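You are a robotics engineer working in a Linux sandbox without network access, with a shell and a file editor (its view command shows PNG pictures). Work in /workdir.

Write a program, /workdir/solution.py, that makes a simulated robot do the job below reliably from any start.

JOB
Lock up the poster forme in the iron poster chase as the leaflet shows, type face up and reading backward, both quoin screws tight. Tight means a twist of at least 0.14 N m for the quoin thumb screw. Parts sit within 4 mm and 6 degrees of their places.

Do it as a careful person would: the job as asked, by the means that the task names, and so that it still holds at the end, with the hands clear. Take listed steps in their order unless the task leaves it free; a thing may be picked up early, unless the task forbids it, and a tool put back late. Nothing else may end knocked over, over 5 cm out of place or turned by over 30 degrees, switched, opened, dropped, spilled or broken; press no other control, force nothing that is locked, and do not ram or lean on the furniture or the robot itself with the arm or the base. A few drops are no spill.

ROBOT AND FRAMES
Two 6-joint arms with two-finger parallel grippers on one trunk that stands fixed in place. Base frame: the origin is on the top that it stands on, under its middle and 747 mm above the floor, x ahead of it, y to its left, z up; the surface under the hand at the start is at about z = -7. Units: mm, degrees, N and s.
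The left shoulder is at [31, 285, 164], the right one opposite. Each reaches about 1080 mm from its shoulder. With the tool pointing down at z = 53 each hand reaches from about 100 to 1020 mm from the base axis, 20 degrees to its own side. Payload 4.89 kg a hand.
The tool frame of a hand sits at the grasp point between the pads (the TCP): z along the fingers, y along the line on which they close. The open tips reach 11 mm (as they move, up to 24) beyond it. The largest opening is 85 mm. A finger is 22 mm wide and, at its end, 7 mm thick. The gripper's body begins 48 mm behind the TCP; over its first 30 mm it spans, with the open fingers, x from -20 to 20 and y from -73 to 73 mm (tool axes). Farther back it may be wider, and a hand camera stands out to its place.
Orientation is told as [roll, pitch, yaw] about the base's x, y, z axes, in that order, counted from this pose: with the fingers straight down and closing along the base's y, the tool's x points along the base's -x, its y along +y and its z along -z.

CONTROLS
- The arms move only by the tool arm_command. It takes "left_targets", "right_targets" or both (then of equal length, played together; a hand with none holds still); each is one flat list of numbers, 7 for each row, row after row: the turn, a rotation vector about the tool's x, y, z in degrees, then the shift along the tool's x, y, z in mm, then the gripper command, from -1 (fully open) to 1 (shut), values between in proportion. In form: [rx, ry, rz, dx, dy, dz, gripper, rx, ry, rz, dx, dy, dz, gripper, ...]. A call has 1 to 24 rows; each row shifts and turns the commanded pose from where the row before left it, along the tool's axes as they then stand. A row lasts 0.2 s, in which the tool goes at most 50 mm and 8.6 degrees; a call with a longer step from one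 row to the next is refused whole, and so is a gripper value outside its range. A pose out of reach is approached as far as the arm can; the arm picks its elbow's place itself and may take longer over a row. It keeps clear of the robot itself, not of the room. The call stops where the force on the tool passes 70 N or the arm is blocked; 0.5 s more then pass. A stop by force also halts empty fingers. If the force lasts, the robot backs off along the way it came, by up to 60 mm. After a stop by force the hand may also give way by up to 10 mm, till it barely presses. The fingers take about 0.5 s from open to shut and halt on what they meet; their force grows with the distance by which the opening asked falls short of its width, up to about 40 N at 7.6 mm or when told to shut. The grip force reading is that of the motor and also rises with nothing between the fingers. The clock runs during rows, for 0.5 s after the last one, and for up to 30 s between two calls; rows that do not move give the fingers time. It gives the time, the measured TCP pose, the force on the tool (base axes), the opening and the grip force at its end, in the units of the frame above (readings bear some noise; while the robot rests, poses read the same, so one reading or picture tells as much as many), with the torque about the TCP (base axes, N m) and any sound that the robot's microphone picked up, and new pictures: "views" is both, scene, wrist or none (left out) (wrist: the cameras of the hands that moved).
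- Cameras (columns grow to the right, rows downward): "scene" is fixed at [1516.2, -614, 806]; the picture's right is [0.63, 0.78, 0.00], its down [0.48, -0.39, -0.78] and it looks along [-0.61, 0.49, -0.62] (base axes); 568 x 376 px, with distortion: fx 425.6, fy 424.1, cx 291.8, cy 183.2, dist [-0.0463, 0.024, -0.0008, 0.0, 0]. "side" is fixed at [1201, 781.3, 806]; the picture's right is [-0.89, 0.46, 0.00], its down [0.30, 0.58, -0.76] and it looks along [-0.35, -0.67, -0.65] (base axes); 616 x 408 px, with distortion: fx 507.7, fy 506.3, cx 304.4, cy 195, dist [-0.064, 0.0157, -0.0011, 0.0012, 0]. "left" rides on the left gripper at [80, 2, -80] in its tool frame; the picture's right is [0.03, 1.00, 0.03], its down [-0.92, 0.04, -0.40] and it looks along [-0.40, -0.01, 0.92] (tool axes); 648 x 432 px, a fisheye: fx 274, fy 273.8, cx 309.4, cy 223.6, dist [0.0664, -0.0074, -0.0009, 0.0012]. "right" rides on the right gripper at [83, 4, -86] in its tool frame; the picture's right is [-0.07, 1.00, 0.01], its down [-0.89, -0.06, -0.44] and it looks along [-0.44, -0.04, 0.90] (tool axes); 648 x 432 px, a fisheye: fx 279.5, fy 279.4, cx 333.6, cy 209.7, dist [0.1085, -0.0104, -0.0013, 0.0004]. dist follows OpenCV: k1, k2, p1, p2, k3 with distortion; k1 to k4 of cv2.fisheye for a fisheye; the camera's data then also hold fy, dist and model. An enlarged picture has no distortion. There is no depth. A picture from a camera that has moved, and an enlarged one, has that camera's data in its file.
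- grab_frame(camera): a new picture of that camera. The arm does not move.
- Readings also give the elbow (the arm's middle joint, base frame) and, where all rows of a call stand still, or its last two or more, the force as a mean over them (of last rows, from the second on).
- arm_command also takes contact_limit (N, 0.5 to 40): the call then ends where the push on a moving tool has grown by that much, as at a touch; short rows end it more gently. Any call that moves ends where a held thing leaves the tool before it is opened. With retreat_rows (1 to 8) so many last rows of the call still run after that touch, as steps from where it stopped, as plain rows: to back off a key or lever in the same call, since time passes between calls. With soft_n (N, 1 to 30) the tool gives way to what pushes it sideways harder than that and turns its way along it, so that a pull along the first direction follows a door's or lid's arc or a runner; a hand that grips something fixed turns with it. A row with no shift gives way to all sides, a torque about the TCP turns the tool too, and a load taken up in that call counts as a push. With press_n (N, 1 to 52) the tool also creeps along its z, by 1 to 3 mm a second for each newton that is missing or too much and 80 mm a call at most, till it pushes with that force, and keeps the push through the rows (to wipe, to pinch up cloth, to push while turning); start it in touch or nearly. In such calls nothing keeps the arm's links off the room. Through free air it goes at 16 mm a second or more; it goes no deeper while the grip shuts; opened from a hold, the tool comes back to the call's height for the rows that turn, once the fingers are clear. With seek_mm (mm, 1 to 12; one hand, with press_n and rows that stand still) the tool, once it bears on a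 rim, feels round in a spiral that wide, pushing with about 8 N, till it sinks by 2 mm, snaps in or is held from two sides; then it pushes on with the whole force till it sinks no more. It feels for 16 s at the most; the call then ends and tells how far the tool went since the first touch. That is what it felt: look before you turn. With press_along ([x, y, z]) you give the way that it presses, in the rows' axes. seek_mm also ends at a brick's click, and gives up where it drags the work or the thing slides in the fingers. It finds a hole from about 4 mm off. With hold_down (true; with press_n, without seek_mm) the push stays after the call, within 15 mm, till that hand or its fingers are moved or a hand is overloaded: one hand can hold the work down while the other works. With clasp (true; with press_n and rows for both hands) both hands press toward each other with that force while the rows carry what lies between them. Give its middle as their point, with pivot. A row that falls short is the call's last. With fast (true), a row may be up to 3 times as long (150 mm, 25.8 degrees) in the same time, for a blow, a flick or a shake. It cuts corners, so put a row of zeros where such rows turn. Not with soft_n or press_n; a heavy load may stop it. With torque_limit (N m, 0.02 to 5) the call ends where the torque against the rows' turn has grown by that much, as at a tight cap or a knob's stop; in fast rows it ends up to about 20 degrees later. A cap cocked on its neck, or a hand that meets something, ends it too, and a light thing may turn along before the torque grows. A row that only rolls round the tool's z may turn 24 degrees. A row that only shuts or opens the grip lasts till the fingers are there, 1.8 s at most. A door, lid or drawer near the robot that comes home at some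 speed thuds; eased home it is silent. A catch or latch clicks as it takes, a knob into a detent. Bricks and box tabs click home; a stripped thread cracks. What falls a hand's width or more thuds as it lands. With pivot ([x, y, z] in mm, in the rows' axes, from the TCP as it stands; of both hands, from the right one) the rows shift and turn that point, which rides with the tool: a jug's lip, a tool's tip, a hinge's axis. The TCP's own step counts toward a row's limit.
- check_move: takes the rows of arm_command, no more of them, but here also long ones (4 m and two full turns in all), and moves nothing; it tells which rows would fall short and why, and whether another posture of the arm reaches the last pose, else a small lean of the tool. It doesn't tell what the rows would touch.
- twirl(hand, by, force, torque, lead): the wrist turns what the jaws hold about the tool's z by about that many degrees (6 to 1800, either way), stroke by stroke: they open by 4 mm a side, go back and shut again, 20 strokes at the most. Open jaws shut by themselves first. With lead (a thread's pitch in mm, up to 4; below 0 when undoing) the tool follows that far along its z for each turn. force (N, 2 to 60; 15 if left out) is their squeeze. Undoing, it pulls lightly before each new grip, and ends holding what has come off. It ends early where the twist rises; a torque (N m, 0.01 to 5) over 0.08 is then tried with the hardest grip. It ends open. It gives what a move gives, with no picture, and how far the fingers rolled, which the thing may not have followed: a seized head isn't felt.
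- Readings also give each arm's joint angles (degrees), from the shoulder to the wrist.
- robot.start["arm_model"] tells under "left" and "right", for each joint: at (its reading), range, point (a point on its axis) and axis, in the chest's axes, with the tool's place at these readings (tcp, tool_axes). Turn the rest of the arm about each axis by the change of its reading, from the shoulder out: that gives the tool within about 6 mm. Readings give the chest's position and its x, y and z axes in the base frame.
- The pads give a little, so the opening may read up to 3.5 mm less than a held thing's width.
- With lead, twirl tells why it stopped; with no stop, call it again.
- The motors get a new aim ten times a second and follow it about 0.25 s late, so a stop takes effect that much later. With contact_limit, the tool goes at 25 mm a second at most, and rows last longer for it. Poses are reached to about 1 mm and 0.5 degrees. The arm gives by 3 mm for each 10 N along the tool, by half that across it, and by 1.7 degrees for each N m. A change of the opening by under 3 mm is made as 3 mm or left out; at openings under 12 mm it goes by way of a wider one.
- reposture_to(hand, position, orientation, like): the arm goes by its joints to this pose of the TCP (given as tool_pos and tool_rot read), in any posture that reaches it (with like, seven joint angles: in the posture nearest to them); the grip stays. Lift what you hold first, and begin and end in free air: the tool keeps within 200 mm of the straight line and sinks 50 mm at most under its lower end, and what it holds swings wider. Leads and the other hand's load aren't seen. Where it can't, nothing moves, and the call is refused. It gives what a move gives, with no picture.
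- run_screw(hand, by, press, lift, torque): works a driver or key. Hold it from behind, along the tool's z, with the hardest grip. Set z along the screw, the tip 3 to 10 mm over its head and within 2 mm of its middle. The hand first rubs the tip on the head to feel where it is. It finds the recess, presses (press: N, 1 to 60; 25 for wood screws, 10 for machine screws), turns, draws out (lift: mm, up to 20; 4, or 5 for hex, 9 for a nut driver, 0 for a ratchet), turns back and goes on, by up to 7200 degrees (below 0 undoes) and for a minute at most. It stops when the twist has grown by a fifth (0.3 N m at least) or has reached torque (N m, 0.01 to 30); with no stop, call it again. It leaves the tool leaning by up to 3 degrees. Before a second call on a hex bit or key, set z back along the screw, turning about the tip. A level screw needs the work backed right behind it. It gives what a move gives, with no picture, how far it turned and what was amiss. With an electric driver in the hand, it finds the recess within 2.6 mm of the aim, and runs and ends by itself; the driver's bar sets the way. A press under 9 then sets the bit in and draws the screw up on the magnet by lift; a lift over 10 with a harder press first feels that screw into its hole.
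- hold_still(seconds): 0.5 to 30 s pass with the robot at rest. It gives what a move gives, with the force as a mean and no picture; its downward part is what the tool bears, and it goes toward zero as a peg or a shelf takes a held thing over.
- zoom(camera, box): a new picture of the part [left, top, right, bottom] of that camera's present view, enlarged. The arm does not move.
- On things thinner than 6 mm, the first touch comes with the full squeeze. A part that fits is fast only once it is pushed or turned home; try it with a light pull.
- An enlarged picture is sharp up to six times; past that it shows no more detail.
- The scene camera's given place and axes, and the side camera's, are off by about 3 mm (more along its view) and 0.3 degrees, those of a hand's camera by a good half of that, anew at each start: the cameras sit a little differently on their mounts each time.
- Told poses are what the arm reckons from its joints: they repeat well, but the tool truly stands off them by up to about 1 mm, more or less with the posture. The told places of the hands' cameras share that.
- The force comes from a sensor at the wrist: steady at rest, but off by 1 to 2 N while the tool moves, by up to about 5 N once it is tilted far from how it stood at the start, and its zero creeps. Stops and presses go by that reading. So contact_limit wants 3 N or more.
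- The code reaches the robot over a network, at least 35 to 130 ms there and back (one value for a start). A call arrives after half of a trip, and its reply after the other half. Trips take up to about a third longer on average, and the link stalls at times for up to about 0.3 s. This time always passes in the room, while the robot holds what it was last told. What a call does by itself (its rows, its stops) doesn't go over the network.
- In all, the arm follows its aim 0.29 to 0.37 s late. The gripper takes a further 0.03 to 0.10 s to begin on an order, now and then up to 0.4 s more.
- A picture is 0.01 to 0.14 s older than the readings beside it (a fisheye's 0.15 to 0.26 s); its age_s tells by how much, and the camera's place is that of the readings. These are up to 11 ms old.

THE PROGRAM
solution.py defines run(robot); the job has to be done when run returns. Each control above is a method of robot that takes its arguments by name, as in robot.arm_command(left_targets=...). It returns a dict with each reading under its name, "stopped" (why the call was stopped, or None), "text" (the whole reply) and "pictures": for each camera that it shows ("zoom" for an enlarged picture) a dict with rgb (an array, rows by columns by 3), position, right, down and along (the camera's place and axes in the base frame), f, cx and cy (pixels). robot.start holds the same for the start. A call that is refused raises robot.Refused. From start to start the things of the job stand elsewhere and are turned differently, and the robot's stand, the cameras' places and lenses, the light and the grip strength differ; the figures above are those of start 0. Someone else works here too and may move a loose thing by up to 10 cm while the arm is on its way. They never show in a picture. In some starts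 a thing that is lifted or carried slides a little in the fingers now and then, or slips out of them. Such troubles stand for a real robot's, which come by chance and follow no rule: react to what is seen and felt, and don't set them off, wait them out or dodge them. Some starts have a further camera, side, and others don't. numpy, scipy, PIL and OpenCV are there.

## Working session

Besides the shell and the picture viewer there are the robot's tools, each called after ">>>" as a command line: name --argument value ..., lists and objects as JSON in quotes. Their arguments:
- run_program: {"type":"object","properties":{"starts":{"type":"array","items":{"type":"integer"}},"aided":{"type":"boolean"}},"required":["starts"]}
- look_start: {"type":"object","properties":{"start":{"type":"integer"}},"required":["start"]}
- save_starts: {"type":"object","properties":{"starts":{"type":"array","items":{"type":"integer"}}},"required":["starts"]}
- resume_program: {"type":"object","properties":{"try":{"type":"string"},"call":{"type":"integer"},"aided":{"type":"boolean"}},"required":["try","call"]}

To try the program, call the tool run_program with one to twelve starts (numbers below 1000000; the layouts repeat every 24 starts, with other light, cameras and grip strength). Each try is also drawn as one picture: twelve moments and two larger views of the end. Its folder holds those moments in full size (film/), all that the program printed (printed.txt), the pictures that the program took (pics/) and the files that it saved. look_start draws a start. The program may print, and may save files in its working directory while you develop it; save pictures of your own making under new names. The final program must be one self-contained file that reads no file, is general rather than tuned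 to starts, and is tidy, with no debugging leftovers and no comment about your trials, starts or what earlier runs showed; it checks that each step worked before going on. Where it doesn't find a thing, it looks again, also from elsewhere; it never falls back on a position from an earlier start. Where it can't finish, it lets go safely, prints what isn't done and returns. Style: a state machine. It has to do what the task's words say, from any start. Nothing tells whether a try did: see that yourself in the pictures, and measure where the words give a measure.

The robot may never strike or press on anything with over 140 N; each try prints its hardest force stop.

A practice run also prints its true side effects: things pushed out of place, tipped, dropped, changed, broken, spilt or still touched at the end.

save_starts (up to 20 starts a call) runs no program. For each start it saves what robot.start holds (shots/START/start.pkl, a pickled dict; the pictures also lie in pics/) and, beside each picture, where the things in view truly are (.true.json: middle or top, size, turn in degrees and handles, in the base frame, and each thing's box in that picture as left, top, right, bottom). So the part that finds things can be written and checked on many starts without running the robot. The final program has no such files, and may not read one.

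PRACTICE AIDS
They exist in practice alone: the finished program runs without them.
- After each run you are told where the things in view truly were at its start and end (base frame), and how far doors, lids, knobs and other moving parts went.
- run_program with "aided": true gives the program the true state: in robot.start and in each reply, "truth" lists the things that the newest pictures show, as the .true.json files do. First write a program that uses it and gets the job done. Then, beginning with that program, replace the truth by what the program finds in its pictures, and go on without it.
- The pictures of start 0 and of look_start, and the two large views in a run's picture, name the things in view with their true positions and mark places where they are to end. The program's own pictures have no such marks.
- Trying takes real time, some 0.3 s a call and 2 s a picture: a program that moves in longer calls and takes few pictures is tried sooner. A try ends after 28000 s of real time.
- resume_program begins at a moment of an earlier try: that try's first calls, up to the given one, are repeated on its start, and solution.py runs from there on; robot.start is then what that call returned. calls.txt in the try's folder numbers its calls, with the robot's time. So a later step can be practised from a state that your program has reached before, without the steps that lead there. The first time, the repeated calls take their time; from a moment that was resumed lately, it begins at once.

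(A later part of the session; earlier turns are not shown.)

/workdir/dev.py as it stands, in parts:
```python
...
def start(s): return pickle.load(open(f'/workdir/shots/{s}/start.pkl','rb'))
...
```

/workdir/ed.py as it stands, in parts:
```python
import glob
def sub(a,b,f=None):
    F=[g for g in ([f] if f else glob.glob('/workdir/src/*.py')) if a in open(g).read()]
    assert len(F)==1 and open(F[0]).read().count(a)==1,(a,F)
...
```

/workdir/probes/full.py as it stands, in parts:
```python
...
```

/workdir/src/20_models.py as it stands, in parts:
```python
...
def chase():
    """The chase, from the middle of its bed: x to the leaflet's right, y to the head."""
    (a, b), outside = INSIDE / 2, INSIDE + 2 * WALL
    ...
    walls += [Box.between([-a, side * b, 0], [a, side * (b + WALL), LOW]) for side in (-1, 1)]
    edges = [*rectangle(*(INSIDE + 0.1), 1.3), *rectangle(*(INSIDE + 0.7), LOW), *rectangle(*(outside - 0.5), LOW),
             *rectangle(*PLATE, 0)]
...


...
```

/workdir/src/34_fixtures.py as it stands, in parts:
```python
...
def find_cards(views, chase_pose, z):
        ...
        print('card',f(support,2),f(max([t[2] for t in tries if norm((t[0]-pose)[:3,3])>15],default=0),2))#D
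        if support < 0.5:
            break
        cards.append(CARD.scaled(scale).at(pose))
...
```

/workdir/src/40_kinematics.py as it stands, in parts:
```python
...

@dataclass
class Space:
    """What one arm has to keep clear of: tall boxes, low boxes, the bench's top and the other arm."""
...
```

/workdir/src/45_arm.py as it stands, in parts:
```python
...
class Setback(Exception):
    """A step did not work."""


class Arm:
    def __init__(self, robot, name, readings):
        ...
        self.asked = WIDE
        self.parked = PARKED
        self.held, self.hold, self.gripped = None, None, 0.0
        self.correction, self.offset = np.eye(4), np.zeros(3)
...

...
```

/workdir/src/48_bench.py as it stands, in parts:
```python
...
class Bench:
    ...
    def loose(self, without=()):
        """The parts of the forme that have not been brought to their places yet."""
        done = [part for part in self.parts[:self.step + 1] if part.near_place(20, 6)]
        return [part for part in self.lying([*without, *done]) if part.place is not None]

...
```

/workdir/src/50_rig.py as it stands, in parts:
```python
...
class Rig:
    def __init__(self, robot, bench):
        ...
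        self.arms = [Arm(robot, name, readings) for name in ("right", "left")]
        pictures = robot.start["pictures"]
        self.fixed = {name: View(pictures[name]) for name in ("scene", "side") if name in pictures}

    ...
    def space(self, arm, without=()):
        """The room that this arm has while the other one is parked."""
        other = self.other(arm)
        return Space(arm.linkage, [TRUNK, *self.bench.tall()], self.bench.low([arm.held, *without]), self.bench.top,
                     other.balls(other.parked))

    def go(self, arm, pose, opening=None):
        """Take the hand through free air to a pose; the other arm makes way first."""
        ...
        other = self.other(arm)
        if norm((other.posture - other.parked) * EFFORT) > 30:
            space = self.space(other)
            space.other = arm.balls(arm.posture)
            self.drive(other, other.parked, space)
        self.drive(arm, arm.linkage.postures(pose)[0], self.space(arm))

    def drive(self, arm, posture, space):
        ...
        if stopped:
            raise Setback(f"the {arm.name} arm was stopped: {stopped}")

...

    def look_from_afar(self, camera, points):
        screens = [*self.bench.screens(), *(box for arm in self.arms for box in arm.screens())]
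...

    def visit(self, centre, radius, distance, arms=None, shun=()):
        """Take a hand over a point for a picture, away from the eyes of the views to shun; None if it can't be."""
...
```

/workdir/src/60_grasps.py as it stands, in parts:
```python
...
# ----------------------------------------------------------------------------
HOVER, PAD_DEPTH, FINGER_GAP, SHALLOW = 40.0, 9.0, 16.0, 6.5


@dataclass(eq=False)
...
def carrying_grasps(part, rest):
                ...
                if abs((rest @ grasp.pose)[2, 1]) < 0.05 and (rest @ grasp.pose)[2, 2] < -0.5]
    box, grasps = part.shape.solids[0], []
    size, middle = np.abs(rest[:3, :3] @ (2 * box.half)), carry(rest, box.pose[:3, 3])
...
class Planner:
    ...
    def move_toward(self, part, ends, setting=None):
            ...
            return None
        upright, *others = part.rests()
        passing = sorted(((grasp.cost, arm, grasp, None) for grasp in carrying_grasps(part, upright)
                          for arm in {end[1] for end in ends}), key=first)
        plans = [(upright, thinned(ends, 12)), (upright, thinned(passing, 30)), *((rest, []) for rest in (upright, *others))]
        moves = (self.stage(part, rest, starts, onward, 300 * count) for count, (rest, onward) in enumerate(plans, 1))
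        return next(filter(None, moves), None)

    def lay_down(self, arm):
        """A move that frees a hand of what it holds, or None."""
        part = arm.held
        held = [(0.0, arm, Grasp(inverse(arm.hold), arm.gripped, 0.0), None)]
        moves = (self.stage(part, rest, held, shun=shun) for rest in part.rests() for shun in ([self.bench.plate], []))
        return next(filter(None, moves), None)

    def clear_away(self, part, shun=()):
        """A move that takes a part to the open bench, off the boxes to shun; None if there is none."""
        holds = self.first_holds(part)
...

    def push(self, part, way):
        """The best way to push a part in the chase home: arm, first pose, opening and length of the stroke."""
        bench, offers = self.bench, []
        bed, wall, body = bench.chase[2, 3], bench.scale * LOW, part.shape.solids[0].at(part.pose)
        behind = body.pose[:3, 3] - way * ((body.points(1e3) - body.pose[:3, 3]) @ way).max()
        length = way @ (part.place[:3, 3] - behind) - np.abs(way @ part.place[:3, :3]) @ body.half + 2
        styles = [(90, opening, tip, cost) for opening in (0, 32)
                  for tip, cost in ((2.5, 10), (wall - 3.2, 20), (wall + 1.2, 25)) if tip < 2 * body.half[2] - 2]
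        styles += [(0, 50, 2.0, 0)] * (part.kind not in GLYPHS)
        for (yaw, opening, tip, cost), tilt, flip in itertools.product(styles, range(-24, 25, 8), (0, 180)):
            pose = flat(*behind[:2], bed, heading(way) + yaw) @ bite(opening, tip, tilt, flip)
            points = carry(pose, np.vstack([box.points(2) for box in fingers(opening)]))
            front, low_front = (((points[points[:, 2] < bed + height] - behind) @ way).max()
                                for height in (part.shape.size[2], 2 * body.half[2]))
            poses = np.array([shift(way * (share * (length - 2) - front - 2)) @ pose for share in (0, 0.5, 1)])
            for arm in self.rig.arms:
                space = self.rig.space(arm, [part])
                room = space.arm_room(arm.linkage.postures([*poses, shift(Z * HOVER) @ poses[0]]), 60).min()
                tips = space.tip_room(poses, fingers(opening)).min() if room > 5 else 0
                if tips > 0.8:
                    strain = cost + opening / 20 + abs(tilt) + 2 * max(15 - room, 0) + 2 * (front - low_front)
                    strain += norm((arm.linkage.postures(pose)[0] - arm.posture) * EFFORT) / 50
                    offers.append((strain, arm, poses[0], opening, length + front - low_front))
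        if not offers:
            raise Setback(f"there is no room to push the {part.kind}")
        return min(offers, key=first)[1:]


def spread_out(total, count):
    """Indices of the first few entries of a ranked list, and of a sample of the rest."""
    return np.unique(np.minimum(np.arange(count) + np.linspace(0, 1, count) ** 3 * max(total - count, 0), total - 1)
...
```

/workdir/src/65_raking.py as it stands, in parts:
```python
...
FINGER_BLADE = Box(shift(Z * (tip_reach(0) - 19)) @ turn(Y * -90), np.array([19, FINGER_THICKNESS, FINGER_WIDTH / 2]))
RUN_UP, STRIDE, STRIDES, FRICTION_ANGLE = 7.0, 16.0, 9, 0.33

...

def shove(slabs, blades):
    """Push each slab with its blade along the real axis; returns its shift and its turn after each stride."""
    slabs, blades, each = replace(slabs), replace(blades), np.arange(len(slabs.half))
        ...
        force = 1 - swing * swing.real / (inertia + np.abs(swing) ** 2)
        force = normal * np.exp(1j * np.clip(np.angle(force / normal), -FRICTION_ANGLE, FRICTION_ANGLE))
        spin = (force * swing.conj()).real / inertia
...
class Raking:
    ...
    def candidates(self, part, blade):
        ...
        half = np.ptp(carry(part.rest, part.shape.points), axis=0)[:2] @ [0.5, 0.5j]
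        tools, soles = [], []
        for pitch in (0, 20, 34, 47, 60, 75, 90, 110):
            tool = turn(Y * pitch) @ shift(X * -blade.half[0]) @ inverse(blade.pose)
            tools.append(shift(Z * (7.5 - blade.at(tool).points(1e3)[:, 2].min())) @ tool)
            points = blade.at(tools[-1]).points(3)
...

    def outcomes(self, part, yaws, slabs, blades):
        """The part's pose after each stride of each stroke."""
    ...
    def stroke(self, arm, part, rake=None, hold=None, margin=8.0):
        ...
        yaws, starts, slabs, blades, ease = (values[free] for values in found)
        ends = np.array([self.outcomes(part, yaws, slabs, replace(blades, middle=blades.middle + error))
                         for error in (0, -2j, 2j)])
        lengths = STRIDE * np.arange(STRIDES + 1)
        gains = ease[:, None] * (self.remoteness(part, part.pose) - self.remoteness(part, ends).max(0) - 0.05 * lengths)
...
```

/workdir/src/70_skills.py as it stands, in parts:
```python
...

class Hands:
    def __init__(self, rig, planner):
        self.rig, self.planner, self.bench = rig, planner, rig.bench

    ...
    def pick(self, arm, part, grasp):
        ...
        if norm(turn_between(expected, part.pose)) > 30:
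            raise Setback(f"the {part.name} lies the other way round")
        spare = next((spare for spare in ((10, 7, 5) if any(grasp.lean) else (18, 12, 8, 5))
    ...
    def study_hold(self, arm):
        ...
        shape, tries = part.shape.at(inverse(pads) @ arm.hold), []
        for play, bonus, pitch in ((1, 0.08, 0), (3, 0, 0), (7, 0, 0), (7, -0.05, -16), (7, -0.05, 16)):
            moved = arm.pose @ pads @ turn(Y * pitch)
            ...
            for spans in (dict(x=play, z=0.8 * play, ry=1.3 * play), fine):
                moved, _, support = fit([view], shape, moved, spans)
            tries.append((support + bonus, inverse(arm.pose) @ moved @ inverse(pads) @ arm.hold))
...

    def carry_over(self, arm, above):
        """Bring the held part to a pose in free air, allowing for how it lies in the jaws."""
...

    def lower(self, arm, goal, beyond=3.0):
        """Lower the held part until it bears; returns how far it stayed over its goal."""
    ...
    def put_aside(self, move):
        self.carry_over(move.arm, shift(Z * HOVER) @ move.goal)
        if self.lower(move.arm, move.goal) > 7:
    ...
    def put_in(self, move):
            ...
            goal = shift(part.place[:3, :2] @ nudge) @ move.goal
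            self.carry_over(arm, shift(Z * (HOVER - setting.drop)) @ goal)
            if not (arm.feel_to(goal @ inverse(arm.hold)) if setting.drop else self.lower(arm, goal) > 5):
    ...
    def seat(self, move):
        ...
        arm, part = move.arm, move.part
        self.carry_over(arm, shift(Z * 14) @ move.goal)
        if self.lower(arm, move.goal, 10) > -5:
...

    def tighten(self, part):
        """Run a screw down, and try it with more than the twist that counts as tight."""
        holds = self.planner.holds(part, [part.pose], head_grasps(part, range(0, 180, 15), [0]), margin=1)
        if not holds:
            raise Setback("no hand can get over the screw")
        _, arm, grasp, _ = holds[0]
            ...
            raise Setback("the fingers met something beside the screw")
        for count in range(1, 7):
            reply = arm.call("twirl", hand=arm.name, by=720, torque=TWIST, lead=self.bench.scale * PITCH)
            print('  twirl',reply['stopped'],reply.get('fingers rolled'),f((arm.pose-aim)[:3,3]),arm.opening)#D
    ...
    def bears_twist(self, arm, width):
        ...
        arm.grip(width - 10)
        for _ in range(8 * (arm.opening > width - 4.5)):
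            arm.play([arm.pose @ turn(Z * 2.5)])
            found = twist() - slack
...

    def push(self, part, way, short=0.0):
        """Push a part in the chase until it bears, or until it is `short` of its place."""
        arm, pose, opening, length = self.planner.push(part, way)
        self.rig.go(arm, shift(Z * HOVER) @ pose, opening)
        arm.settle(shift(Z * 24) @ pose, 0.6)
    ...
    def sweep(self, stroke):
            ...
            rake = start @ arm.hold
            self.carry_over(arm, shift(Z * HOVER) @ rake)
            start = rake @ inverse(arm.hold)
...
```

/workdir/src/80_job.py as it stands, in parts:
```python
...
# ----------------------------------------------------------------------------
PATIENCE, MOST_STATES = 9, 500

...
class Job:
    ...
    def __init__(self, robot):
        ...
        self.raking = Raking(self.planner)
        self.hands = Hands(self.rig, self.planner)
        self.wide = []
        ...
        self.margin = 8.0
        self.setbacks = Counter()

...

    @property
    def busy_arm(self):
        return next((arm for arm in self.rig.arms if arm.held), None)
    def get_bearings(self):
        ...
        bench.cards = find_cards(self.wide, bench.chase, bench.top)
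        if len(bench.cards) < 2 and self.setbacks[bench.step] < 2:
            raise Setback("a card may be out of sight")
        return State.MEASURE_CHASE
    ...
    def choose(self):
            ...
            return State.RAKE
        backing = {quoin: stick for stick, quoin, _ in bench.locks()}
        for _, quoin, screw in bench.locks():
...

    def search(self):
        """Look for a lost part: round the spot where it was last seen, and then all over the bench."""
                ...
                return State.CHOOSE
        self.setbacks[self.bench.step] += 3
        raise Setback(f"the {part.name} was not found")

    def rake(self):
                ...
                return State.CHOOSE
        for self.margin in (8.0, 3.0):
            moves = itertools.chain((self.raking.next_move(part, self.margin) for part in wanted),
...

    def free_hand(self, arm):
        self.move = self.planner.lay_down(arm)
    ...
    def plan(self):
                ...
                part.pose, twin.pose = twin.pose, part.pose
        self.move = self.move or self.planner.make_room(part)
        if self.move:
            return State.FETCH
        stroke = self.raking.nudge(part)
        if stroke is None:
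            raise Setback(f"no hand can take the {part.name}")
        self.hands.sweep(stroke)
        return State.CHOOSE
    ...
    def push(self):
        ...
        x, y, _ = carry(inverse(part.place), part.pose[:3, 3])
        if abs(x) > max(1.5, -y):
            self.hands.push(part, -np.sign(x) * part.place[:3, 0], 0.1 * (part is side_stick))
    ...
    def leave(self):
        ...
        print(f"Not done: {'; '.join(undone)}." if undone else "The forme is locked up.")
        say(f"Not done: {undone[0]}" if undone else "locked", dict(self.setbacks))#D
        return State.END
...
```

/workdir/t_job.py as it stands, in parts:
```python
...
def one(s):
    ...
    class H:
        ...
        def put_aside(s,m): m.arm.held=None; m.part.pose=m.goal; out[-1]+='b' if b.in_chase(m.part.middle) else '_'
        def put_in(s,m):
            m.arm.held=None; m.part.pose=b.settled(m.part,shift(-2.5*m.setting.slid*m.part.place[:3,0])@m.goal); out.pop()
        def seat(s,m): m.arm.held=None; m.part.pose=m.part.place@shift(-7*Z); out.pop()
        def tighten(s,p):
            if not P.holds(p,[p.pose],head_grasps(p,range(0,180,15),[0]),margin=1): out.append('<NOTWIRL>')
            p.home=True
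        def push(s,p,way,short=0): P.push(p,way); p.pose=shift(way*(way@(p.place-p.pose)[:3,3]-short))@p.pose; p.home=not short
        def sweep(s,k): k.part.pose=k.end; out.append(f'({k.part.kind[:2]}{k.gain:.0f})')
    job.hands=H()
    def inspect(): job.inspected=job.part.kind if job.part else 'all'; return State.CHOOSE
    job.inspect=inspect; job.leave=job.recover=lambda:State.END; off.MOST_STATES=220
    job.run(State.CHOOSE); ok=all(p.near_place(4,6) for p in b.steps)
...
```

```bash
cd /workdir && cat > e.py <<'E'
from ed import *
sub("if support < 0.5:\n            break","if support < 0.42:\n            break")
sub('''    """A step did not work."""
''','''    """A step did not work; the weight tells how much of the job's patience that uses up."""

    def __init__(self, message, weight=1.0):
        super().__init__(message)
        self.weight = weight
''')
sub('''    edges = [*rectangle(*(INSIDE + 0.1), 1.3)''','''    walls += [Box.between([side * (a + WALL), y - 11, 0], [side * (a + WALL + 16), y + 11, 14])
              for side in (-1, 1) for y in (-60, 60)]
    edges = [*rectangle(*(INSIDE + 0.1), 1.3)''')
sub('"""The chase, from the middle','"""The chase with its clamps, from the middle')
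# grasps
sub("box, grasps = part.shape.solids[0], []","box, grasps = part.boxes(np.eye(4))[0], []")
cut('''        upright, *others = part.rests()''','''    def clear_away''','''        upright, *others = part.rests()
        plans = [(upright, thinned(ends, 12)), (upright, passing_holds(part, upright, {end[1] for end in ends})),
                 (upright, []), *((rest, passing_holds(part, rest, self.rig.arms)) for rest in others)]
        moves = (self.stage(part, rest, starts, onward, 300 * count)
                 for count, (rest, onward) in enumerate(plans, 1) if onward or rest is upright)
        return next(filter(None, moves), None)

    def lay_down(self, arm):
        """A move that frees a hand of what it holds, or None."""
        part = arm.held
        held = [(0.0, arm, Grasp(inverse(arm.hold), arm.gripped, 0.0), None)]
        moves = (self.stage(part, shift(Z * height) @ rest, held, shun=shun)
                 for rest in part.rests() for height in (0, 4, 8) for shun in ([self.bench.plate], []))
        return next(filter(None, moves), None)

''')
sub('''@dataclass
class Setting:''','''def passing_holds(part, rest, arms):
    """A sample of the ways to take a part on one face that also let it stand upright."""
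    grasps = [grasp for grasp in carrying_grasps(part, rest) if grasp.pose[2, 2] < -0.55 and abs(grasp.pose[2, 1]) < 0.05]
    return thinned(sorted(((grasp.cost, arm, grasp, None) for grasp in grasps for arm in arms), key=first), 30)


@dataclass
class Setting:''')
cut('''    def push(self, part, way):
        """The best way''','''def spread_out''','''    def push(self, part, way):
        """The best way to push a part in the chase home, as arm, first pose, opening and stroke; None if none."""
        bench, offers = self.bench, []
        bed, wall, body = bench.chase[2, 3], bench.scale * LOW, part.shape.solids[0].at(part.pose)
        frame = flat(*body.pose[:2, 3], bed, heading(way))
        outline, (depth, breadth, _) = carry(inverse(frame), body.points(5)), np.abs(frame.T @ part.place)[:3, :3] @ body.half
        home = carry(inverse(frame), part.place[:3, 3])[0] - depth
        styles = [(90, opening, tip, cost) for opening in (0, 32)
                  for tip, cost in ((2.5, 10), (wall - 3.2, 20), (wall + 1.2, 25)) if tip < 2 * body.half[2] - 2]
        styles += [(0, 50, 2.0, 0)] * (part.kind not in GLYPHS)
        for aside in breadth * np.array([0, -0.3, 0.3, -0.65, 0.65]):
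            for (yaw, opening, tip, cost), tilt, flip in itertools.product(styles, range(-24, 25, 8), (0, 180)):
                pose = flat(0, aside, 0, yaw) @ bite(opening, tip, tilt, flip)
                points = carry(pose, np.vstack([box.points(2) for box in fingers(opening)]))
                front, low_front = (points[points[:, 2] < top, 0].max() for top in (part.shape.size[2], 2 * body.half[2]))
                back = outline[np.abs(outline[:, 1] - aside) < np.ptp(points[:, 1]) / 2 + 3, 0].min()
                poses = np.array([frame @ shift(X * (x - front - 2)) @ pose for x in np.linspace(back, home, 3)])
                for arm in self.rig.arms:
                    space = self.rig.space(arm, [part])
                    room = space.arm_room(arm.linkage.postures([*poses, shift(Z * HOVER) @ poses[0]]), 60).min()
                    if room > 5 and space.tip_room(poses, fingers(opening)).min() > 0.8:
                        strain = cost + opening / 20 + abs(tilt) + 2 * max(15 - room, 0) + 2 * (front - low_front)
                        strain += norm((arm.linkage.postures(poses)[0] - arm.posture) * EFFORT) / 50
                        offers.append((strain, arm, poses[0], opening, home - back + 2 + front - low_front))
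            if offers:
                return min(offers, key=first)[1:]
        return None


''')
# skills
cut('''        for play, bonus, pitch in ((1, 0.08, 0)''','''                moved, _, support = fit([view], shape, moved, spans)''','''        overhangs = norm(shape.hull.pose[:3, 3]) > 22
        guesses = [(1, 0.08, 0), (3, 0, 0), (7, 0, 0)] + [(7, -0.05, -16), (7, -0.05, 16)] * bool(overhangs)
        for play, bonus, pitch in guesses:
            moved = arm.pose @ pads @ turn(Y * pitch)
            rough, fine = dict(x=play, z=0.8 * play), dict(x=0.7, y=0.7)
            if overhangs:
                rough.update(ry=1.3 * play)
            if part.kind != "screw":
                fine.update(ry=1, rx=1, rz=1.5)
            for spans in (rough, fine):
''')
cut('''    def carry_over(self, arm, above):''','''    def lower(''','''    def carry_over(self, arm, goal, height=HOVER):
        """Bring the held part over a pose, allowing for how it lies in the jaws."""
        above = shift(Z * height) @ goal
        self.rig.go(arm, above @ inverse(arm.hold))
        self.study_hold(arm)
        self.rig.make_sure_of_room(arm, [above, goal] @ inverse(arm.hold))
        arm.settle(above @ inverse(arm.hold))

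''')
cut('''        self.carry_over(move.arm, shift(Z * HOVER) @ move.goal)''','''    def put_in(''','''        self.carry_over(move.arm, move.goal)
        height = self.lower(move.arm, move.goal)
        if height > 13:
            raise Setback(f"something is in the way of the {move.part.name}")
        self.let_go(move.arm, 12)
        if height > 6:
            self.look_at(move.arm, move.part)

''')
sub("self.carry_over(arm, shift(Z * (HOVER - setting.drop)) @ goal)","self.carry_over(arm, goal, HOVER - setting.drop)")
sub("self.carry_over(arm, shift(Z * 14) @ move.goal)","self.carry_over(arm, move.goal, 14)")
sub("self.carry_over(arm, shift(Z * HOVER) @ rake)","self.carry_over(arm, rake)")
sub('''raise Setback(f"the {part.name} lies the other way round")''','''raise Setback(f"the {part.name} lies the other way round", 0.3)''')
sub('''    def tighten(self, part):
        """Run a screw down, and try it with more than the twist that counts as tight."""''','''    def tighten(self, part, quoin):
        """Slide a quoin home by its screw, run the screw down, and try it with more than the twist asked for."""''')
sub('''        for count in range(1, 7):
            reply = arm.call("twirl"''','''        way = quoin.place[:3, 0] * (quoin.place[:3, 0] @ (quoin.place - start)[:3, 3])
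        if norm(way) > 2:
            arm.grip(grasp.width - 10)
            arm.feel(way, 6, 1.0)
            arm.grip(grasp.width + 10)
            start, quoin.pose = shift(way) @ start, shift(way) @ quoin.pose
        for count in range(1, 7):
            reply = arm.call("twirl"''')
sub("for _ in range(8 * (arm.opening > width - 4.5)):\n            arm.play([arm.pose @ turn(Z * 2.5)])","for _ in range(14 * (arm.opening > width - 4.5)):\n            arm.play([arm.pose @ turn(Z * 1.0)])")
sub('''    def push(self, part, way, short=0.0):
        """Push a part in the chase until it bears, or until it is `short` of its place."""
        arm, pose, opening, length = self.planner.push(part, way)
''','''    def push(self, part, way, short, arm, pose, opening, length):
        """Push a part in the chase until it bears, or until it is `short` of its place."""
''')
sub('''class Hands:
    def __init__(self, rig, planner):
        self.rig, self.planner, self.bench = rig, planner, rig.bench''','''class Hands:
    def __init__(self, planner):
        self.planner, self.rig, self.bench = planner, planner.rig, planner.bench''')
sub("Hands(self.rig, self.planner)","Hands(self.planner)")
# rig
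sub('''    def go(self, arm, pose, opening=None):''','''    def make_sure_of_room(self, arm, poses):
        if self.space(arm).arm_room(arm.linkage.postures(poses), arm.asked).min() < -3:
            raise Setback(f"the {arm.name} arm has no room where it is to go")

    def go(self, arm, pose, opening=None):''')
sub('''        other = self.other(arm)
        if norm((other.posture''','''        self.make_sure_of_room(arm, pose)
        other = self.other(arm)
        if norm((other.posture''')
sub('''arm was stopped: {stopped}")''','''arm was stopped: {stopped}", 4)''')
cut("    def look_from_afar","    def visit(","")
sub('''        pictures = robot.start["pictures"]
        self.fixed = {name: View(pictures[name]) for name in ("scene", "side") if name in pictures}''','''        self.fixed = [name for name in ("scene", "side") if name in robot.start["pictures"]]''')
sub("        self.parked = PARKED\n","")
sub("other.balls(other.parked))","other.balls(PARKED))")
sub("(other.posture - other.parked)","(other.posture - PARKED)")
sub("self.drive(other, other.parked, space)","self.drive(other, PARKED, space)")
# raking
sub("RUN_UP, STRIDE, STRIDES, FRICTION_ANGLE = 7.0, 16.0, 9, 0.33","RUN_UP, STRIDE, STRIDES = 7.0, 16.0, 9\nDOUBTS = [(0, 0.33), (-2j, 0.33), (2j, 0.33), (0, 0.15), (0, 0.55)]  # errors of aim, with angles of friction")
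sub("def shove(slabs, blades):","def shove(slabs, blades, friction):")
sub("-FRICTION_ANGLE, FRICTION_ANGLE","-friction, friction")
sub('''def outcomes(self, part, yaws, slabs, blades):''','''def outcomes(self, part, yaws, slabs, blades, error, friction):''')
sub("shove(slabs, blades)\n","shove(slabs, replace(blades, middle=blades.middle + error), friction)\n")
cut("        ends = np.array([self.outcomes(","        lengths = STRIDE","        ends = np.array([self.outcomes(part, yaws, slabs, blades, *doubt) for doubt in DOUBTS])\n")
sub('''        tools, soles = [], []
''','''        tools, soles = [], []
        clearance = 7.5 if any(card.solids[1].distance(part.hull.points(30)).min() < 60 for card in self.bench.cards) else 4.5
''')
sub("Z * (7.5 - blade","Z * (clearance - blade")
# job
sub("PATIENCE, MOST_STATES = 9, 500","PATIENCE, TOLL = 18.0, 0.08  # for each step of the leaflet, and what each state takes of it")
cut("        self.setbacks = Counter()","    @property\n    def busy_arm",'''        self.raking_from = 7  # the step from which parts are brought into reach ahead of their turn
        self.spent = Counter()

    def run(self, state=State.GET_BEARINGS):
        while state is not State.END:
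            self.spent[self.bench.step] += TOLL
            if self.spent[self.bench.step] > PATIENCE:
                state = State.LEAVE
            note(self,state)#D
            try:
                state = getattr(self, state.name.lower())()
            except Setback as setback:
                print(f"Setback: {setback}.")
                self.spent[self.bench.step] += setback.weight
                state = State.RECOVER

''')
sub('''self.setbacks[bench.step] < 2:
            raise''','''self.spent[bench.step] < 2:
            raise''')
cut("        backing = {quoin: stick","    def search(",'''        locks = {quoin: (stick, screw) for stick, quoin, screw in bench.locks()}
        for quoin, (_, screw) in locks.items():
            screw.place[:2, 3] = (quoin.pose if quoin.near_place(15, 6) else quoin.place)[:2, 3]
        for bench.step, self.part in enumerate(bench.steps):
            part = self.part
            stick, screw = locks.get(part, (None, None))
            slack = 6 if part.kind == "screw" else 3.3 if part.home or part in map(first, locks.values()) else 2.5
            if part.near_place(slack, 3):
                continue
            if screw and screw.near_place(6, 3):
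                screw.home = False
                continue
            if part.kind in ("quoin", "screw") and self.inspected != part.kind:
                return State.INSPECT
            if stick and not stick.home:
                self.part = stick
                return State.PUSH
            if part.kind not in ("quoin", "screw") and part.near_place(FINGER_GAP + 4, 6):
                return State.PUSH
            return State.RAKE if self.wanted_nearer() else State.PLAN
        self.part = next((screw for _, screw in locks.values() if not screw.home), None)
        if self.part:
            return State.TIGHTEN
        return State.LEAVE if self.inspected == "all" else State.INSPECT

    def wanted_nearer(self):
        """The parts out of reach that are needed now, or at all once it is time to think ahead."""
        bench = self.bench
        needed = bench.steps[bench.step:None if bench.step >= self.raking_from else bench.step + 1]
        handy = Counter(part.kind for part in bench.loose() if self.planner.in_reach(part, part.pose))
        lacking = Counter(part.kind for part in needed) - handy
        return [part for part in bench.loose() if part.kind in lacking and not self.planner.in_reach(part, part.pose)]

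''')
sub('''        self.setbacks[self.bench.step] += 3
        raise Setback(f"the {part.name} was not found")''','''        raise Setback(f"the {part.name} was not found", 7)''')
cut("        for self.margin in (8.0, 3.0):","    def free_hand",'''        pressing = self.bench.step >= len(self.bench.steps) - 6 or any(part.kind == self.part.kind for part in wanted)
        for self.margin in (8.0, 3.0)[:1 + pressing]:
            moves = itertools.chain((self.raking.next_move(part, self.margin) for part in wanted),
                                    map(self.planner.make_room, wanted * pressing))
            self.move = next(filter(None, moves), None)
            if self.move:
                return State.FETCH
        if pressing:
            raise Setback(f"the {wanted[0].name} is out of reach", 7)
        self.raking_from = self.bench.step + 1
        return State.CHOOSE

''')
sub('''        if stroke is None:
            raise Setback(f"no hand can take''','''        if stroke is None:
            self.planner.reached[part.kind, part.pose.tobytes()] = False
            raise Setback(f"no hand can take''')
cut("        if abs(x) > max(1.5, -y):","    def inspect(",'''        along = abs(x) > max(1.5, -y)
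        way = -np.sign(x) * part.place[:3, 0] if along else part.place[:3, 1]
        short = (0.1 if along else 0 if foot_quoin.near_place(4, 6) else 1.8) * (part is side_stick)
        offer = self.planner.push(part, way)
        if offer:
            self.hands.push(part, way, short, *offer)
            part.home &= not along
        else:
            part.home = part.near_place(3.3, 3)
        return State.CHOOSE if offer or part.home else State.PLAN

    def tighten(self):
        self.hands.tighten(self.part, next(quoin for _, quoin, screw in self.bench.locks() if screw is self.part))
        self.inspected = None
        return State.CHOOSE

''')
sub("dict(self.setbacks))#D","{k:round(v) for k,v in self.spent.items() if v>2})#D")
sub('''        done = [part for part in self.parts[:self.step + 1] if part.near_place(20, 6)]''','''        done = [part for index, part in enumerate(self.steps) if part.near_place(20 if index <= self.step else 6, 6)]''')
E
python e.py && sed -i 's/def tighten(s,p):/def tighten(s,p,q):/; s/def push(s,p,way,short=0): P.push(p,way); /def push(s,p,way,short,*a): /' t_job.py && export OMP_NUM_THREADS=1 OPENBLAS_NUM_THREADS=1 && (timeout 570 python t_job.py > t_job.txt 2>&1; cat t_job.txt)
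```

```text
1 ok 39 be:r (qu79)_ A:r_ si:r_ qu:l_ qu:r~_
2 ok 43 ru:l_ be:r (qu119) (qu24)_ S:r_ be:l_ si:l_ sc:l_
3 ok 47 be:lb ru:r_ si:r (qu45) (qu50) (qu50)_ A:r_ be:l_ si:r_ qu:l~_ sc:l_
0 ok 164 be:lb si:lb si:r (I14) (I18) (I6) (I25) (I49)_ si:r_ si:r (R44) (R68) (R42) (P99)_ ru:l_ si:r (P8)_ P:lb E:r_ be:l~_ qu:l_ sc:l_
4 ok 43 be:r_ N:rb I:r~_ ru:l_ (qu19) si:l_ si:r (L34)_ L:r_ be:l_ qu:l_
6 ok 27 be:lb be:l (R107) (ru60) (si128) (qu76)_ R:r_ ru:lb E:r_
5 ok 85 be:lb ru:l~_ be:l_ be:l (E87)_ be:lb be:r (A27) (A108)_ E:r_ S:r_ si:l_ qu:l_
7 ok 59 P:r_ ru:l_ si:l (qu11)_ si:l_ si:r (qu19) (qu35)_ L:r_ be:l~b qu:r_ qu:r~b sc:l_
9 ok 14 qu:r~_
10 ok 19 ru:r~b si:l_ qu:l_
11 ok 49 be:l_ si:l_ si:r (I33) (L105) (be77)_ I:r_ S:r_ be:lb si:r_ qu:l~_
8 ok 97 be:lb si:rb si:r (T73) (N86) (N79)_ T:r_ P:r_ si:r (S54)_ be:l (qu46)_ S:r_ si:r_ qu:lb qu:l_
13 ok 56 be:lb ru:lb be:l~_ be:l (E33)_ E:r_ A:r_ si:l_
12 ok 85 be:lb be:l_ be:l (T94) (qu53)_ T:lb R:r_ P:r_ si:r (ru21) (ru107) (E61)_ qu:l_
14 ok 37 be:lb P:r_ ru:lb si:r_ si:r (E98) (S106) (be109) (qu23)_ si:l_ qu:l~_
15 ok 14 si:r_
16 ok 32 (N7) N:r_ si:r (I85)_ be:r_ qu:l_
17 ok 35 be:l~b I:r_ si:l~_ si:r (be121)_ be:r_
19 ok 29 be:rb si:r (I108)_ R:r_ ru:rb be:l~_
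20 ok 42 be:lb si:r (R33) (ru110) (A64)_ R:r_ si:rb si:l (be66) (be37)_ A:r_ be:l~_ <NOTWIRL>
18 ok 78 be:r_ ru:lb qu:l (be135) (sc55) (sc31)_ be:r_ be:r (sc69)_ L:r_ si:r~_
```

```bash
cd /workdir && export OMP_NUM_THREADS=1 OPENBLAS_NUM_THREADS=1; python - <<'E'
from ed import *
sub("if screw and screw.near_place(6, 3):","if screw and screw.near_place(6, 3) and part.near_place(15, 6):")
E
cat > t.py <<'E'
from off import *
for s in range(24):
    job=world(s); b=job.bench; out=[]
    for p in b.steps: p.pose=p.place
    for p in b.steps[-2:]:
        r=[]
        for arm in job.rig.arms:
            for dz in (-7,-13.5):
                G=head_grasps(p,range(0,180,15),[0]); T=np.array([p.place@shift(Z*dz)@g.pose for g in G])
                R=job.rig.space(arm,[p]).arm_room(arm.linkage.postures(T),40)
            r.append(f'{R.max():.0f}/{np.median(R):.0f}')
        out.append(' '.join(r).replace('-1000','x'))
    print(s,' | '.join(out),end=' ;; ' if s%3<2 else '\n')
E
python t.py; timeout 500 python t_job.py 21 22 23
```

```text
0 9/9 x/x | 12/12 17/17 ;; 1 57/51 x/x | 19/19 20/20 ;; 2 56/50 x/x | 33/33 25/25
3 55/50 x/x | 33/33 21/21 ;; 4 57/51 x/x | 17/17 13/13 ;; 5 -4/-4 24/24 | 11/11 25/25
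6 -9/-9 25/25 | -5/-5 3/3 ;; 7 44/44 x/x | 18/18 13/13 ;; 8 3/3 x/x | 16/16 13/13
9 54/48 -8/-8 | 53/48 -22/-22 ;; 10 57/51 9/9 | 45/45 30/30 ;; 11 55/49 x/x | 6/6 6/6
12 0/0 13/13 | 12/12 13/13 ;; 13 13/13 x/x | 22/22 20/20 ;; 14 46/46 x/x | 13/13 8/8
15 55/49 33/33 | 30/30 33/33 ;; 16 54/49 19/19 | 37/37 29/29 ;; 17 57/51 x/x | 23/23 26/26
18 24/24 x/x | 29/29 14/14 ;; 19 55/49 x/x | 18/18 17/17 ;; 20 -0/-0 x/x | 9/9 16/16
21 x/x 16/16 | x/x 5/5 ;; 22 40/40 x/x | 34/34 35/35 ;; 23 49/49 -14/-14 | 20/20 11/11
22 ok 53 si:l (P25)_ P:rb ru:l_ si:l_ si:r (E72)_ S:r_ be:r~_
23 ok 32 be:rb (P78) P:r_ ru:l_ (si39) si:l (be51) (sc24) (sc23)_ be:l_ si:l_
```

```bash
cd /workdir && export OMP_NUM_THREADS=1 OPENBLAS_NUM_THREADS=1; cat t_lean2.py; cat > t.py <<'E'
from off import *
for s,i,a in ((0,-2,0),(8,-2,0),(20,-2,0),(11,-1,0),(11,-1,1),(6,-1,1),(21,-1,1)):
    job=world(s); b=job.bench; out=[]
    p=b.steps[i]; arm=job.rig.arms[a]; sp=job.rig.space(arm)
    g=head_grasps(p,[0],[0])[0]; P0=arm.linkage.postures(p.place@shift(Z*-13.5)@g.pose); T0=arm.linkage.poses(P0)[0]
    o,asd=arm.linkage.axes(np.radians(P0[:,0]))
    for tl,ln in ((0,0),(3,0),(-3,0),(0,3),(0,-3)):
        T=shift(T0[:3,3])@turn(np.cross(o[0],Z)*tl+o[0]*ln)@shift(-T0[:3,3])@T0
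        P=arm.linkage.postures(T)
        u,l=arm.linkage.body(P); W=np.hstack([u,l])[0]
        D=np.array([bx.distance(W[:,:3])-W[:,3] for bx in sp.tall]); k=np.unravel_index(D.argmin(),D.shape)
        D0=min((c.solids[0].distance(W[:,:3])-W[:,3]).min() for c in b.cards)
        out.append(f'box{k[0]} ball{k[1]-u.shape[1]} {D.min():.0f} ({D0:.0f})')
    print(s,i,a,f(P0,0),' | '.join(out))
E
python t.py
```

```text
from off import *
import re
im=np.full((700,1500,3),255,'u1'); rows=[]
for d in sorted(glob.glob('runs/*/calls2.txt')):
    d=d[:-11]; s=int(d.split('start')[1])
    try: job=world(s,snap(d[5:]))
    except Exception as e: continue
    b=job.bench
    if len(b.cards)<2: continue
    lines=[l for l in open(d+'/calls2.txt')]
    for n,l in enumerate(lines[:-1]):
        w=l.split()
        try: P=np.array(w[7:13],float); pos=np.array(w[3:6],float)
        except: continue
        a=job.rig.arms[w[1]=='left']
        if not a.linkage.allows(P[None])[0]: continue
        T=a.linkage.poses(P)[0]; T[:3,3]=pos; P=a.linkage.postures(T)[0]
        lo=a.linkage.body(P[None])[1][0]; touch='leant' in l and 'leant' in lines[n+1]
        if 'leant' in l and not touch: continue
        best=None
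        for c in b.cards:
            x=c.solids[0]; leaf=x.pose[:3,2]@b.chase[:3,1]>0
            r=x.distance(lo[:,:3]); 
            for part,sl in enumerate((slice(0,24),slice(24,30),slice(30,35))):
                i=sl.start+r[sl].argmin(); q=carry(inverse(x.pose),lo[i,:3]); top=carry(x.pose,[0,np.clip(q[1],-x.half[1],x.half[1]),x.half[2]])
                if r[i]<100: rows.append((d[5:],w[0],leaf,part,touch,r[i],*(lo[i,:3]-top),i,abs(q[1])-x.half[1]))
pickle.dump(rows,open('lean.pkl','wb'))
for leaf in (0,1):
  for part in range(3):
    o=np.array([250+500*part,300+350*leaf])
    for R in (40,50,60,70): cv2.circle(im,tuple(o),int(R*2.5),(200,200,200),1)
    cv2.line(im,tuple(o),tuple(o+[25 if leaf else -25,43]),(0,0,0),2); cv2.putText(im,f'leaf {leaf} part {part}',tuple(o+[-230,30]),0,.5,(0,0,0))
    for t in (0,1):
      for r in rows:
        if (r[2],r[3],r[4])==(leaf,part,t): cv2.circle(im,tuple(np.int32(o+2.5*np.array([r[6],-r[8]]))),3 if t else 2,(0,0,255) if t else (0,160,0) if r[10]<0 else (255,200,100),-1)
cv2.imwrite('v/a.png',im)
0 -2 0 16 770 58 0 0 -80 box4 ball5 9 (30) | box4 ball6 19 (39) | box4 ball4 -7 (15) | box4 ball5 11 (32) | box4 ball5 6 (28)
8 -2 0 17 772 55 0 0 -75 box4 ball4 3 (24) | box4 ball5 14 (34) | box4 ball3 -15 (7) | box4 ball4 5 (26) | box4 ball4 -0 (21)
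20 -2 0 18 779 61 0 0 -67 box4 ball-6 -0 (27) | box4 ball-6 22 (44) | box4 ball-6 -30 (-3) | box4 ball-6 2 (29) | box4 ball-6 -3 (24)
11 -1 0 18 700 52 0 0 -70 box4 ball30 6 (6) | box4 ball30 -8 (-8) | box4 ball30 19 (19) | box4 ball30 9 (9) | box4 ball30 2 (2)
11 -1 1 24 740 52 -0 -0 -112 box4 ball30 6 (6) | box4 ball30 -7 (-7) | box4 ball15 18 (18) | box4 ball30 3 (3) | box4 ball30 10 (10)
6 -1 1 12 646 52 -0 -0 -101 box4 ball30 3 (3) | box4 ball30 -11 (-11) | box4 ball30 17 (17) | box4 ball30 2 (2) | box4 ball30 5 (5)
21 -1 1 11 661 54 -0 -0 -103 box1 ball30 5 (5) | box1 ball30 -9 (-9) | box1 ball30 19 (19) | box1 ball30 3 (3) | box1 ball30 7 (7)
```

```bash
cd /workdir && export OMP_NUM_THREADS=1 OPENBLAS_NUM_THREADS=1; cat > t.py <<'E'
import pickle,numpy as np
R=pickle.load(open('lean.pkl','rb'))
for leaf in (0,1):
    print('leaf',leaf)
    seen=set()
    for r in R:
        if r[2]==leaf and r[4] and (r[0],r[3],int(r[1])//30) not in seen and r[5]<80:
            seen.add((r[0],r[3],int(r[1])//30)); print('  T',r[0],r[1],'ball',r[9],'r %.0f'%r[5],'d',np.round(r[6:9]),'edge %.0f'%r[10])
    print('  free',{i:round(min(r[5] for r in R if r[2]==leaf and not r[4] and r[9]==i)) for i in sorted({int(r[9]) for r in R if r[2]==leaf and not r[4]})})
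E
python t.py
```

```text
leaf 0
  T 020_start63 631 ball 29 r 65 d [52.  2. 39.] edge -199
  T 020_start63 631 ball 30 r 45 d [23.  1. 39.] edge -193
  T 026_start74 603 ball 19 r 56 d [23. -3. 51.] edge -7
  T 026_start74 603 ball 30 r 58 d [52. -6. 24.] edge -135
  T 026_start78 630 ball 20 r 54 d [32. -1. 44.] edge -53
  T 026_start78 630 ball 24 r 74 d [72. -2. 18.] edge -21
  T 026_start78 630 ball 30 r 66 d [61. -2. 26.] edge -177
  T 026_start84 76 ball 19 r 51 d [19. -1. 47.] edge -64
  T 026_start84 76 ball 27 r 57 d [ 46. -25.  23.] edge 23
  T 026_start84 76 ball 30 r 71 d [ -9. -65.  27.] edge 65
  T 026_start84 91 ball 19 r 50 d [18. -1. 47.] edge -69
  T 026_start84 91 ball 27 r 54 d [ 45. -19.  22.] edge 17
  T 026_start84 91 ball 30 r 66 d [-10. -59.  26.] edge 60
  T 026_start84 702 ball 18 r 56 d [23. -1. 51.] edge -83
  T 026_start84 702 ball 30 r 66 d [66. -2.  9.] edge -210
  free {8: 67, 9: 49, 10: 50, 11: 47, 12: 48, 13: 48, 14: 47, 15: 47, 16: 51, 17: 47, 18: 55, 19: 56, 20: 68, 21: 81, 22: 87, 23: 71, 24: 83, 25: 71, 26: 80, 27: 66, 28: 60, 29: 49, 30: 40, 31: 60, 32: 58, 34: 77}
leaf 1
  free {1: 87, 2: 75, 3: 68, 4: 70, 5: 63, 6: 58, 7: 67, 8: 65, 9: 75, 10: 80, 11: 63, 12: 61, 13: 82, 14: 75, 15: 77, 16: 77, 17: 72, 18: 83, 19: 75, 20: 91, 24: 88, 26: 92, 29: 95, 30: 63}
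```

```bash
cd /workdir && export OMP_NUM_THREADS=1 OPENBLAS_NUM_THREADS=1; python - <<'E'
from ed import *
sub('''        holds = self.planner.holds(part, [part.pose], head_grasps(part, range(0, 180, 15), [0]), margin=1)
        if not holds:
''','''        for tilts in ((0,), (-2.5, 2.5)):
            holds = self.planner.holds(part, [part.pose], head_grasps(part, range(0, 180, 15), tilts), margin=1)
            if holds:
                break
        else:
''')
E
sed -i 's/job.leave=job.recover=lambda:State.END; off.MOST_STATES=220/job.leave=lambda:State.END; job.recover=lambda:job.free_hand(job.busy_arm) if job.busy_arm else State.CHOOSE; off.PATIENCE=5/' t_job.py; timeout 500 python t_job.py 21
```

```text
21 FAIL 159 be:l_ be:l_ be:lb si:l (I20) (I7)_ qu:lb qu:r (I55)_ si:l_ si:l_ si:l_ si:l_ si:l_ si:l_ si:l_ si:l_ si:l_ si:l_ si:l_ si:l_ si:l_ si:l_ si:l_ si:l
```

```bash
cd /workdir && export OMP_NUM_THREADS=1 OPENBLAS_NUM_THREADS=1; cat > t.py <<'E'
from off import *
job=world(21); b=job.bench; a=plot(job)
for p,q in zip(b.parts,pickle.load(open('v/fail21.pkl','rb'))): p.pose=q
cv2.imwrite('v/a.png',np.hstack([a,plot(job)]))
E
python t.py
```

```text
(no output)
```

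View /workdir/v/a.png

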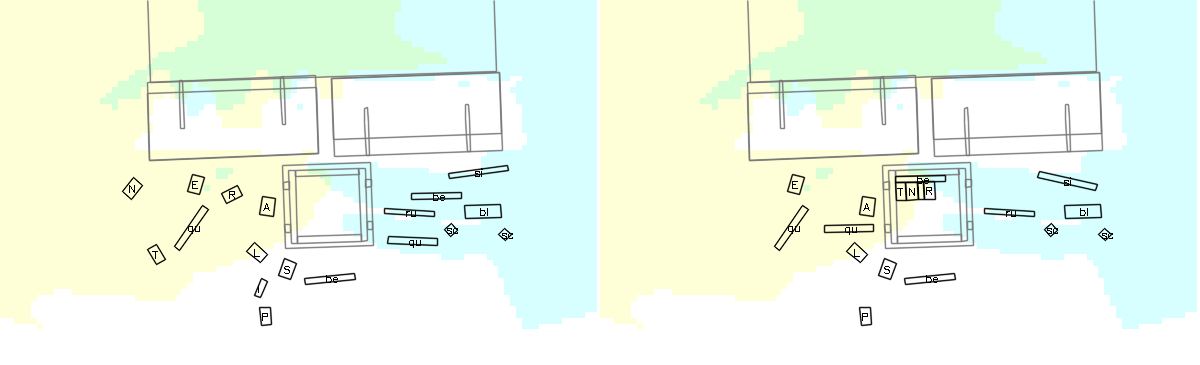

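```bash
cd /workdir && export OMP_NUM_THREADS=1 OPENBLAS_NUM_THREADS=1; python - <<'E'
from ed import *
cut('''        plans = [(upright, thinned(ends, 12)), (upright, passing''','''        moves = (self.stage(part, rest, starts''','''        arms = {end[1] for end in ends}
        plans = [(upright, thinned(ends, 12))]
        if setting or arms.isdisjoint(start[1] for start in starts):
            plans += [(upright, passing_holds(part, upright, arms))]
        if setting:
            plans += [(upright, []), *((rest, passing_holds(part, rest, self.rig.arms)) for rest in others)]
''')
E
timeout 500 python t_job.py 21 45
```

```text
21 FAIL 67 be:l_ be:l_ be:lb si:l (I20) (I7)_ qu:lb qu:r (I55)_ <Setback: the letter P is out of reach.>
45 FAIL 76 be:l_ be:lb si:l (I20) (I7) (be72)_ qu:r_ qu:r (I88) (be52) (S61)_ be:r_ <Setback: the letter P is out of reach.>
```

```bash
cd /workdir && export OMP_NUM_THREADS=1 OPENBLAS_NUM_THREADS=1; sed -i 's/    job.hands=H()/    job.hands=H(); job.raking_from=int(os.environ.get("RF",job.raking_from))/' t_job.py; RF=1 timeout 575 python t_job.py 21 45 0 1 3 4 5 7 8 12 13 14 18 20
```

```text
45 FAIL 141 be:l_ be:lb si:l (I20) (I7) (S16) (be79) (be19)_ qu:r_ qu:r (I65)_ S:r_ si:l (be47)_ <Setback: the letter P is out of reach.>
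21 ok 150 be:l_ be:l_ be:lb si:l (I20) (I7) (S23) (be73)_ qu:r_ qu:r (I98) (be51) (S8) (S64)_ si:lb si:r_ si:r (P19) (P18) (P53)_ L:r_ si:r (P82)_ P:r_ ru:l_ L:r_ A:rb S:rb si:r_ qu:r_
1 ok 33 be:r (qu79)_ A:r_ si:r_ qu:l_ qu:r~_
3 ok 39 be:lb si:r (qu45) (qu62) (qu82)_ ru:r_ A:r_ be:l_ si:r_ qu:l~_ sc:l_
4 ok 62 be:r_ (qu19) be:lb be:r (L19) (L102)_ N:rb I:r~_ ru:l_ si:l_ qu:l_
0 FAIL 146 be:lb si:lb si:r (I14) (I18) (I20) (I50)_ si:rb si:l (R12) (P62) (P19)_ si:lb si:r_ si:r (R65) (R82)_ ru:l_ si:r_
5 ok 87 be:lb be:l_ be:l (E87)_ be:lb be:r (A27) (A108)_ ru:l~_ E:r_ S:r_ si:l_ qu:l_
8 ok 88 be:lb si:rb si:r (T73) (N86) (N79) (S31)_ be:l (qu46)_ T:r_ I:r_ P:r_ S:r_ be:l_ qu:lb qu:l_
7 FAIL 202 si:l (qu11)_ si:l_ si:r (qu17) (qu15) (qu22)_ P:r_ ru:l_ ru:l_ ru:l_ ru:l_ ru:l_ ru:l_ ru:l_ ru:l_ ru:l_ ru:l_ ru:l_ ru:l_ ru:l_ ru:l_ ru:l_ ru:l
12 ok 61 be:lb (qu40) be:l_ be:l (T94) (ru28) (ru51)_ si:r (E122)_ T:lb R:r_ P:r_ ru:lb qu:l_
13 ok 49 be:lb be:l~_ be:l (E33)_ ru:lb E:r_ A:r_ si:l_
14 ok 35 be:lb si:r_ si:r (E98) (S106) (be109) (qu23)_ P:r_ ru:lb si:rb qu:l~_
```

```bash
cd /workdir && export OMP_NUM_THREADS=1 OPENBLAS_NUM_THREADS=1; cat > t.py <<'E'
from off import *
job=world(7); b=job.bench; a=plot(job); P=job.planner
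for p,q in zip(b.parts,pickle.load(open('v/fail7.pkl','rb'))): p.pose=q
b.step=6; p=b.steps[6]; S=Setting.of(p,b); E=P.holds(p,S.poses,S.grasps,3.5)
print(Counter(e[1].name for e in E),[(e[1].name[0],round(e[0]),round(e[2].pose[0,3]),round(np.degrees(np.arcsin(e[2].pose[0,2])))) for e in thinned(E,12)])
m=P.next_move(p); print(m.cost,m.arm.name)
cv2.imwrite('v/a.png',np.hstack([a,plot(job,extra=[(p.shape.hull.at(m.goal),(255,0,0))])]))
E
python t.py
```

```text
Counter({'right': 42}) [('r', 12, 0, 0), ('r', 12, 0, 0), ('r', 21, -2, 9), ('r', 21, 2, -9), ('r', 21, 2, -9), ('r', 24, 12, 0), ('r', 30, -5, 18), ('r', 33, 14, -9), ('r', 33, 10, 9), ('r', 39, 7, -27), ('r', 42, 17, -18), ('r', 52, 19, -27)]
949.3681172309874 left
```

View /workdir/v/a.png

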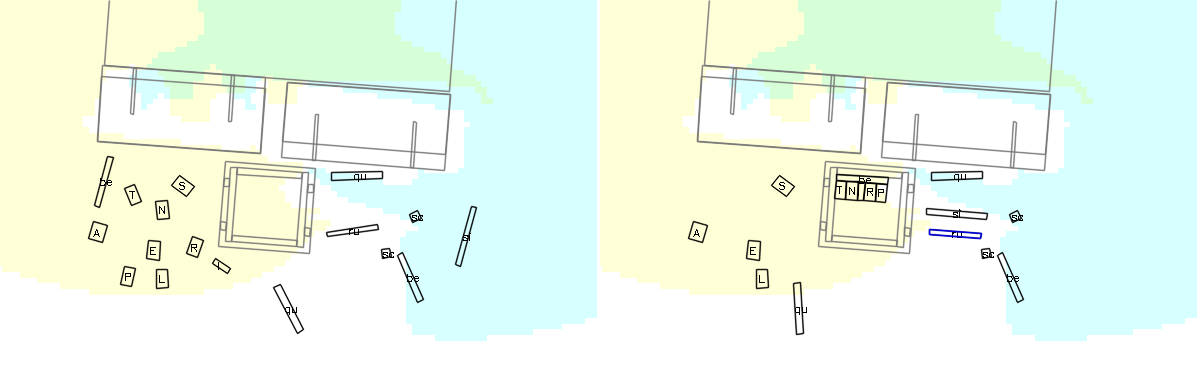

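```bash
cd /workdir && export OMP_NUM_THREADS=1 OPENBLAS_NUM_THREADS=1; python - <<'E'
from ed import *
sub('''        """The parts out of reach that are needed now, or at all once it is time to think ahead."""
        bench = self.bench
        needed = bench.steps[bench.step:None if bench.step >= self.raking_from else bench.step + 1]
''','''        """The parts out of reach that are needed now or in this half of the forme."""
        bench = self.bench
        needed = bench.steps[bench.step:HALFWAY if bench.step < HALFWAY else None]
        needed = needed if bench.step >= self.raking_from else needed[:1]
''')
sub("self.raking_from = 7  #","self.raking_from = 1  #")
sub("PATIENCE, TOLL = 18.0","HALFWAY = 7\nPATIENCE, TOLL = 18.0")
sub("        self.spent = Counter()\n","        self.spent, self.plans = Counter(), Counter()\n")
sub('''        self.move = self.move or self.planner.make_room(part)
''','''        self.plans[part] += 1
        if self.move is None or (self.plans[part] > 3 and self.move.cost > 2 * DETOUR):
            self.move = self.planner.make_room(part) or self.move
''')
sub("onward, 300 * count)","onward, DETOUR * count)")
sub("HOVER, PAD_DEPTH, FINGER_GAP, SHALLOW = 40.0, 9.0, 16.0, 6.5\n","HOVER, PAD_DEPTH, FINGER_GAP, SHALLOW = 40.0, 9.0, 16.0, 6.5\nDETOUR = 300.0  # the cost of putting a part down and taking it anew\n")
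E
sed -i 's/off.PATIENCE=5/off.PATIENCE=9/' t_job.py; timeout 300 python t_job.py 7 0; python build.py probes/full.py
```

```text
7 FAIL 53 P:r_ ru:l_ si:l (qu11)_ be:l~b be:r (qu28)b L:r_ <Setback: the quoin is out of reach.> <Setback: the quoin is out of reach.>
0 FAIL 283 be:lb si:lb si:r (I14) (I18) (I20) (I50)_ si:rb si:l (R12) (P62) (P19)_ si:lb si:r_ si:r (R65) (R82)_ ru:l_ si:r_ si:r_ si:r_ si:r_ si:r_ si:r_ si:r_ si:r_ si:r_ si:r
```

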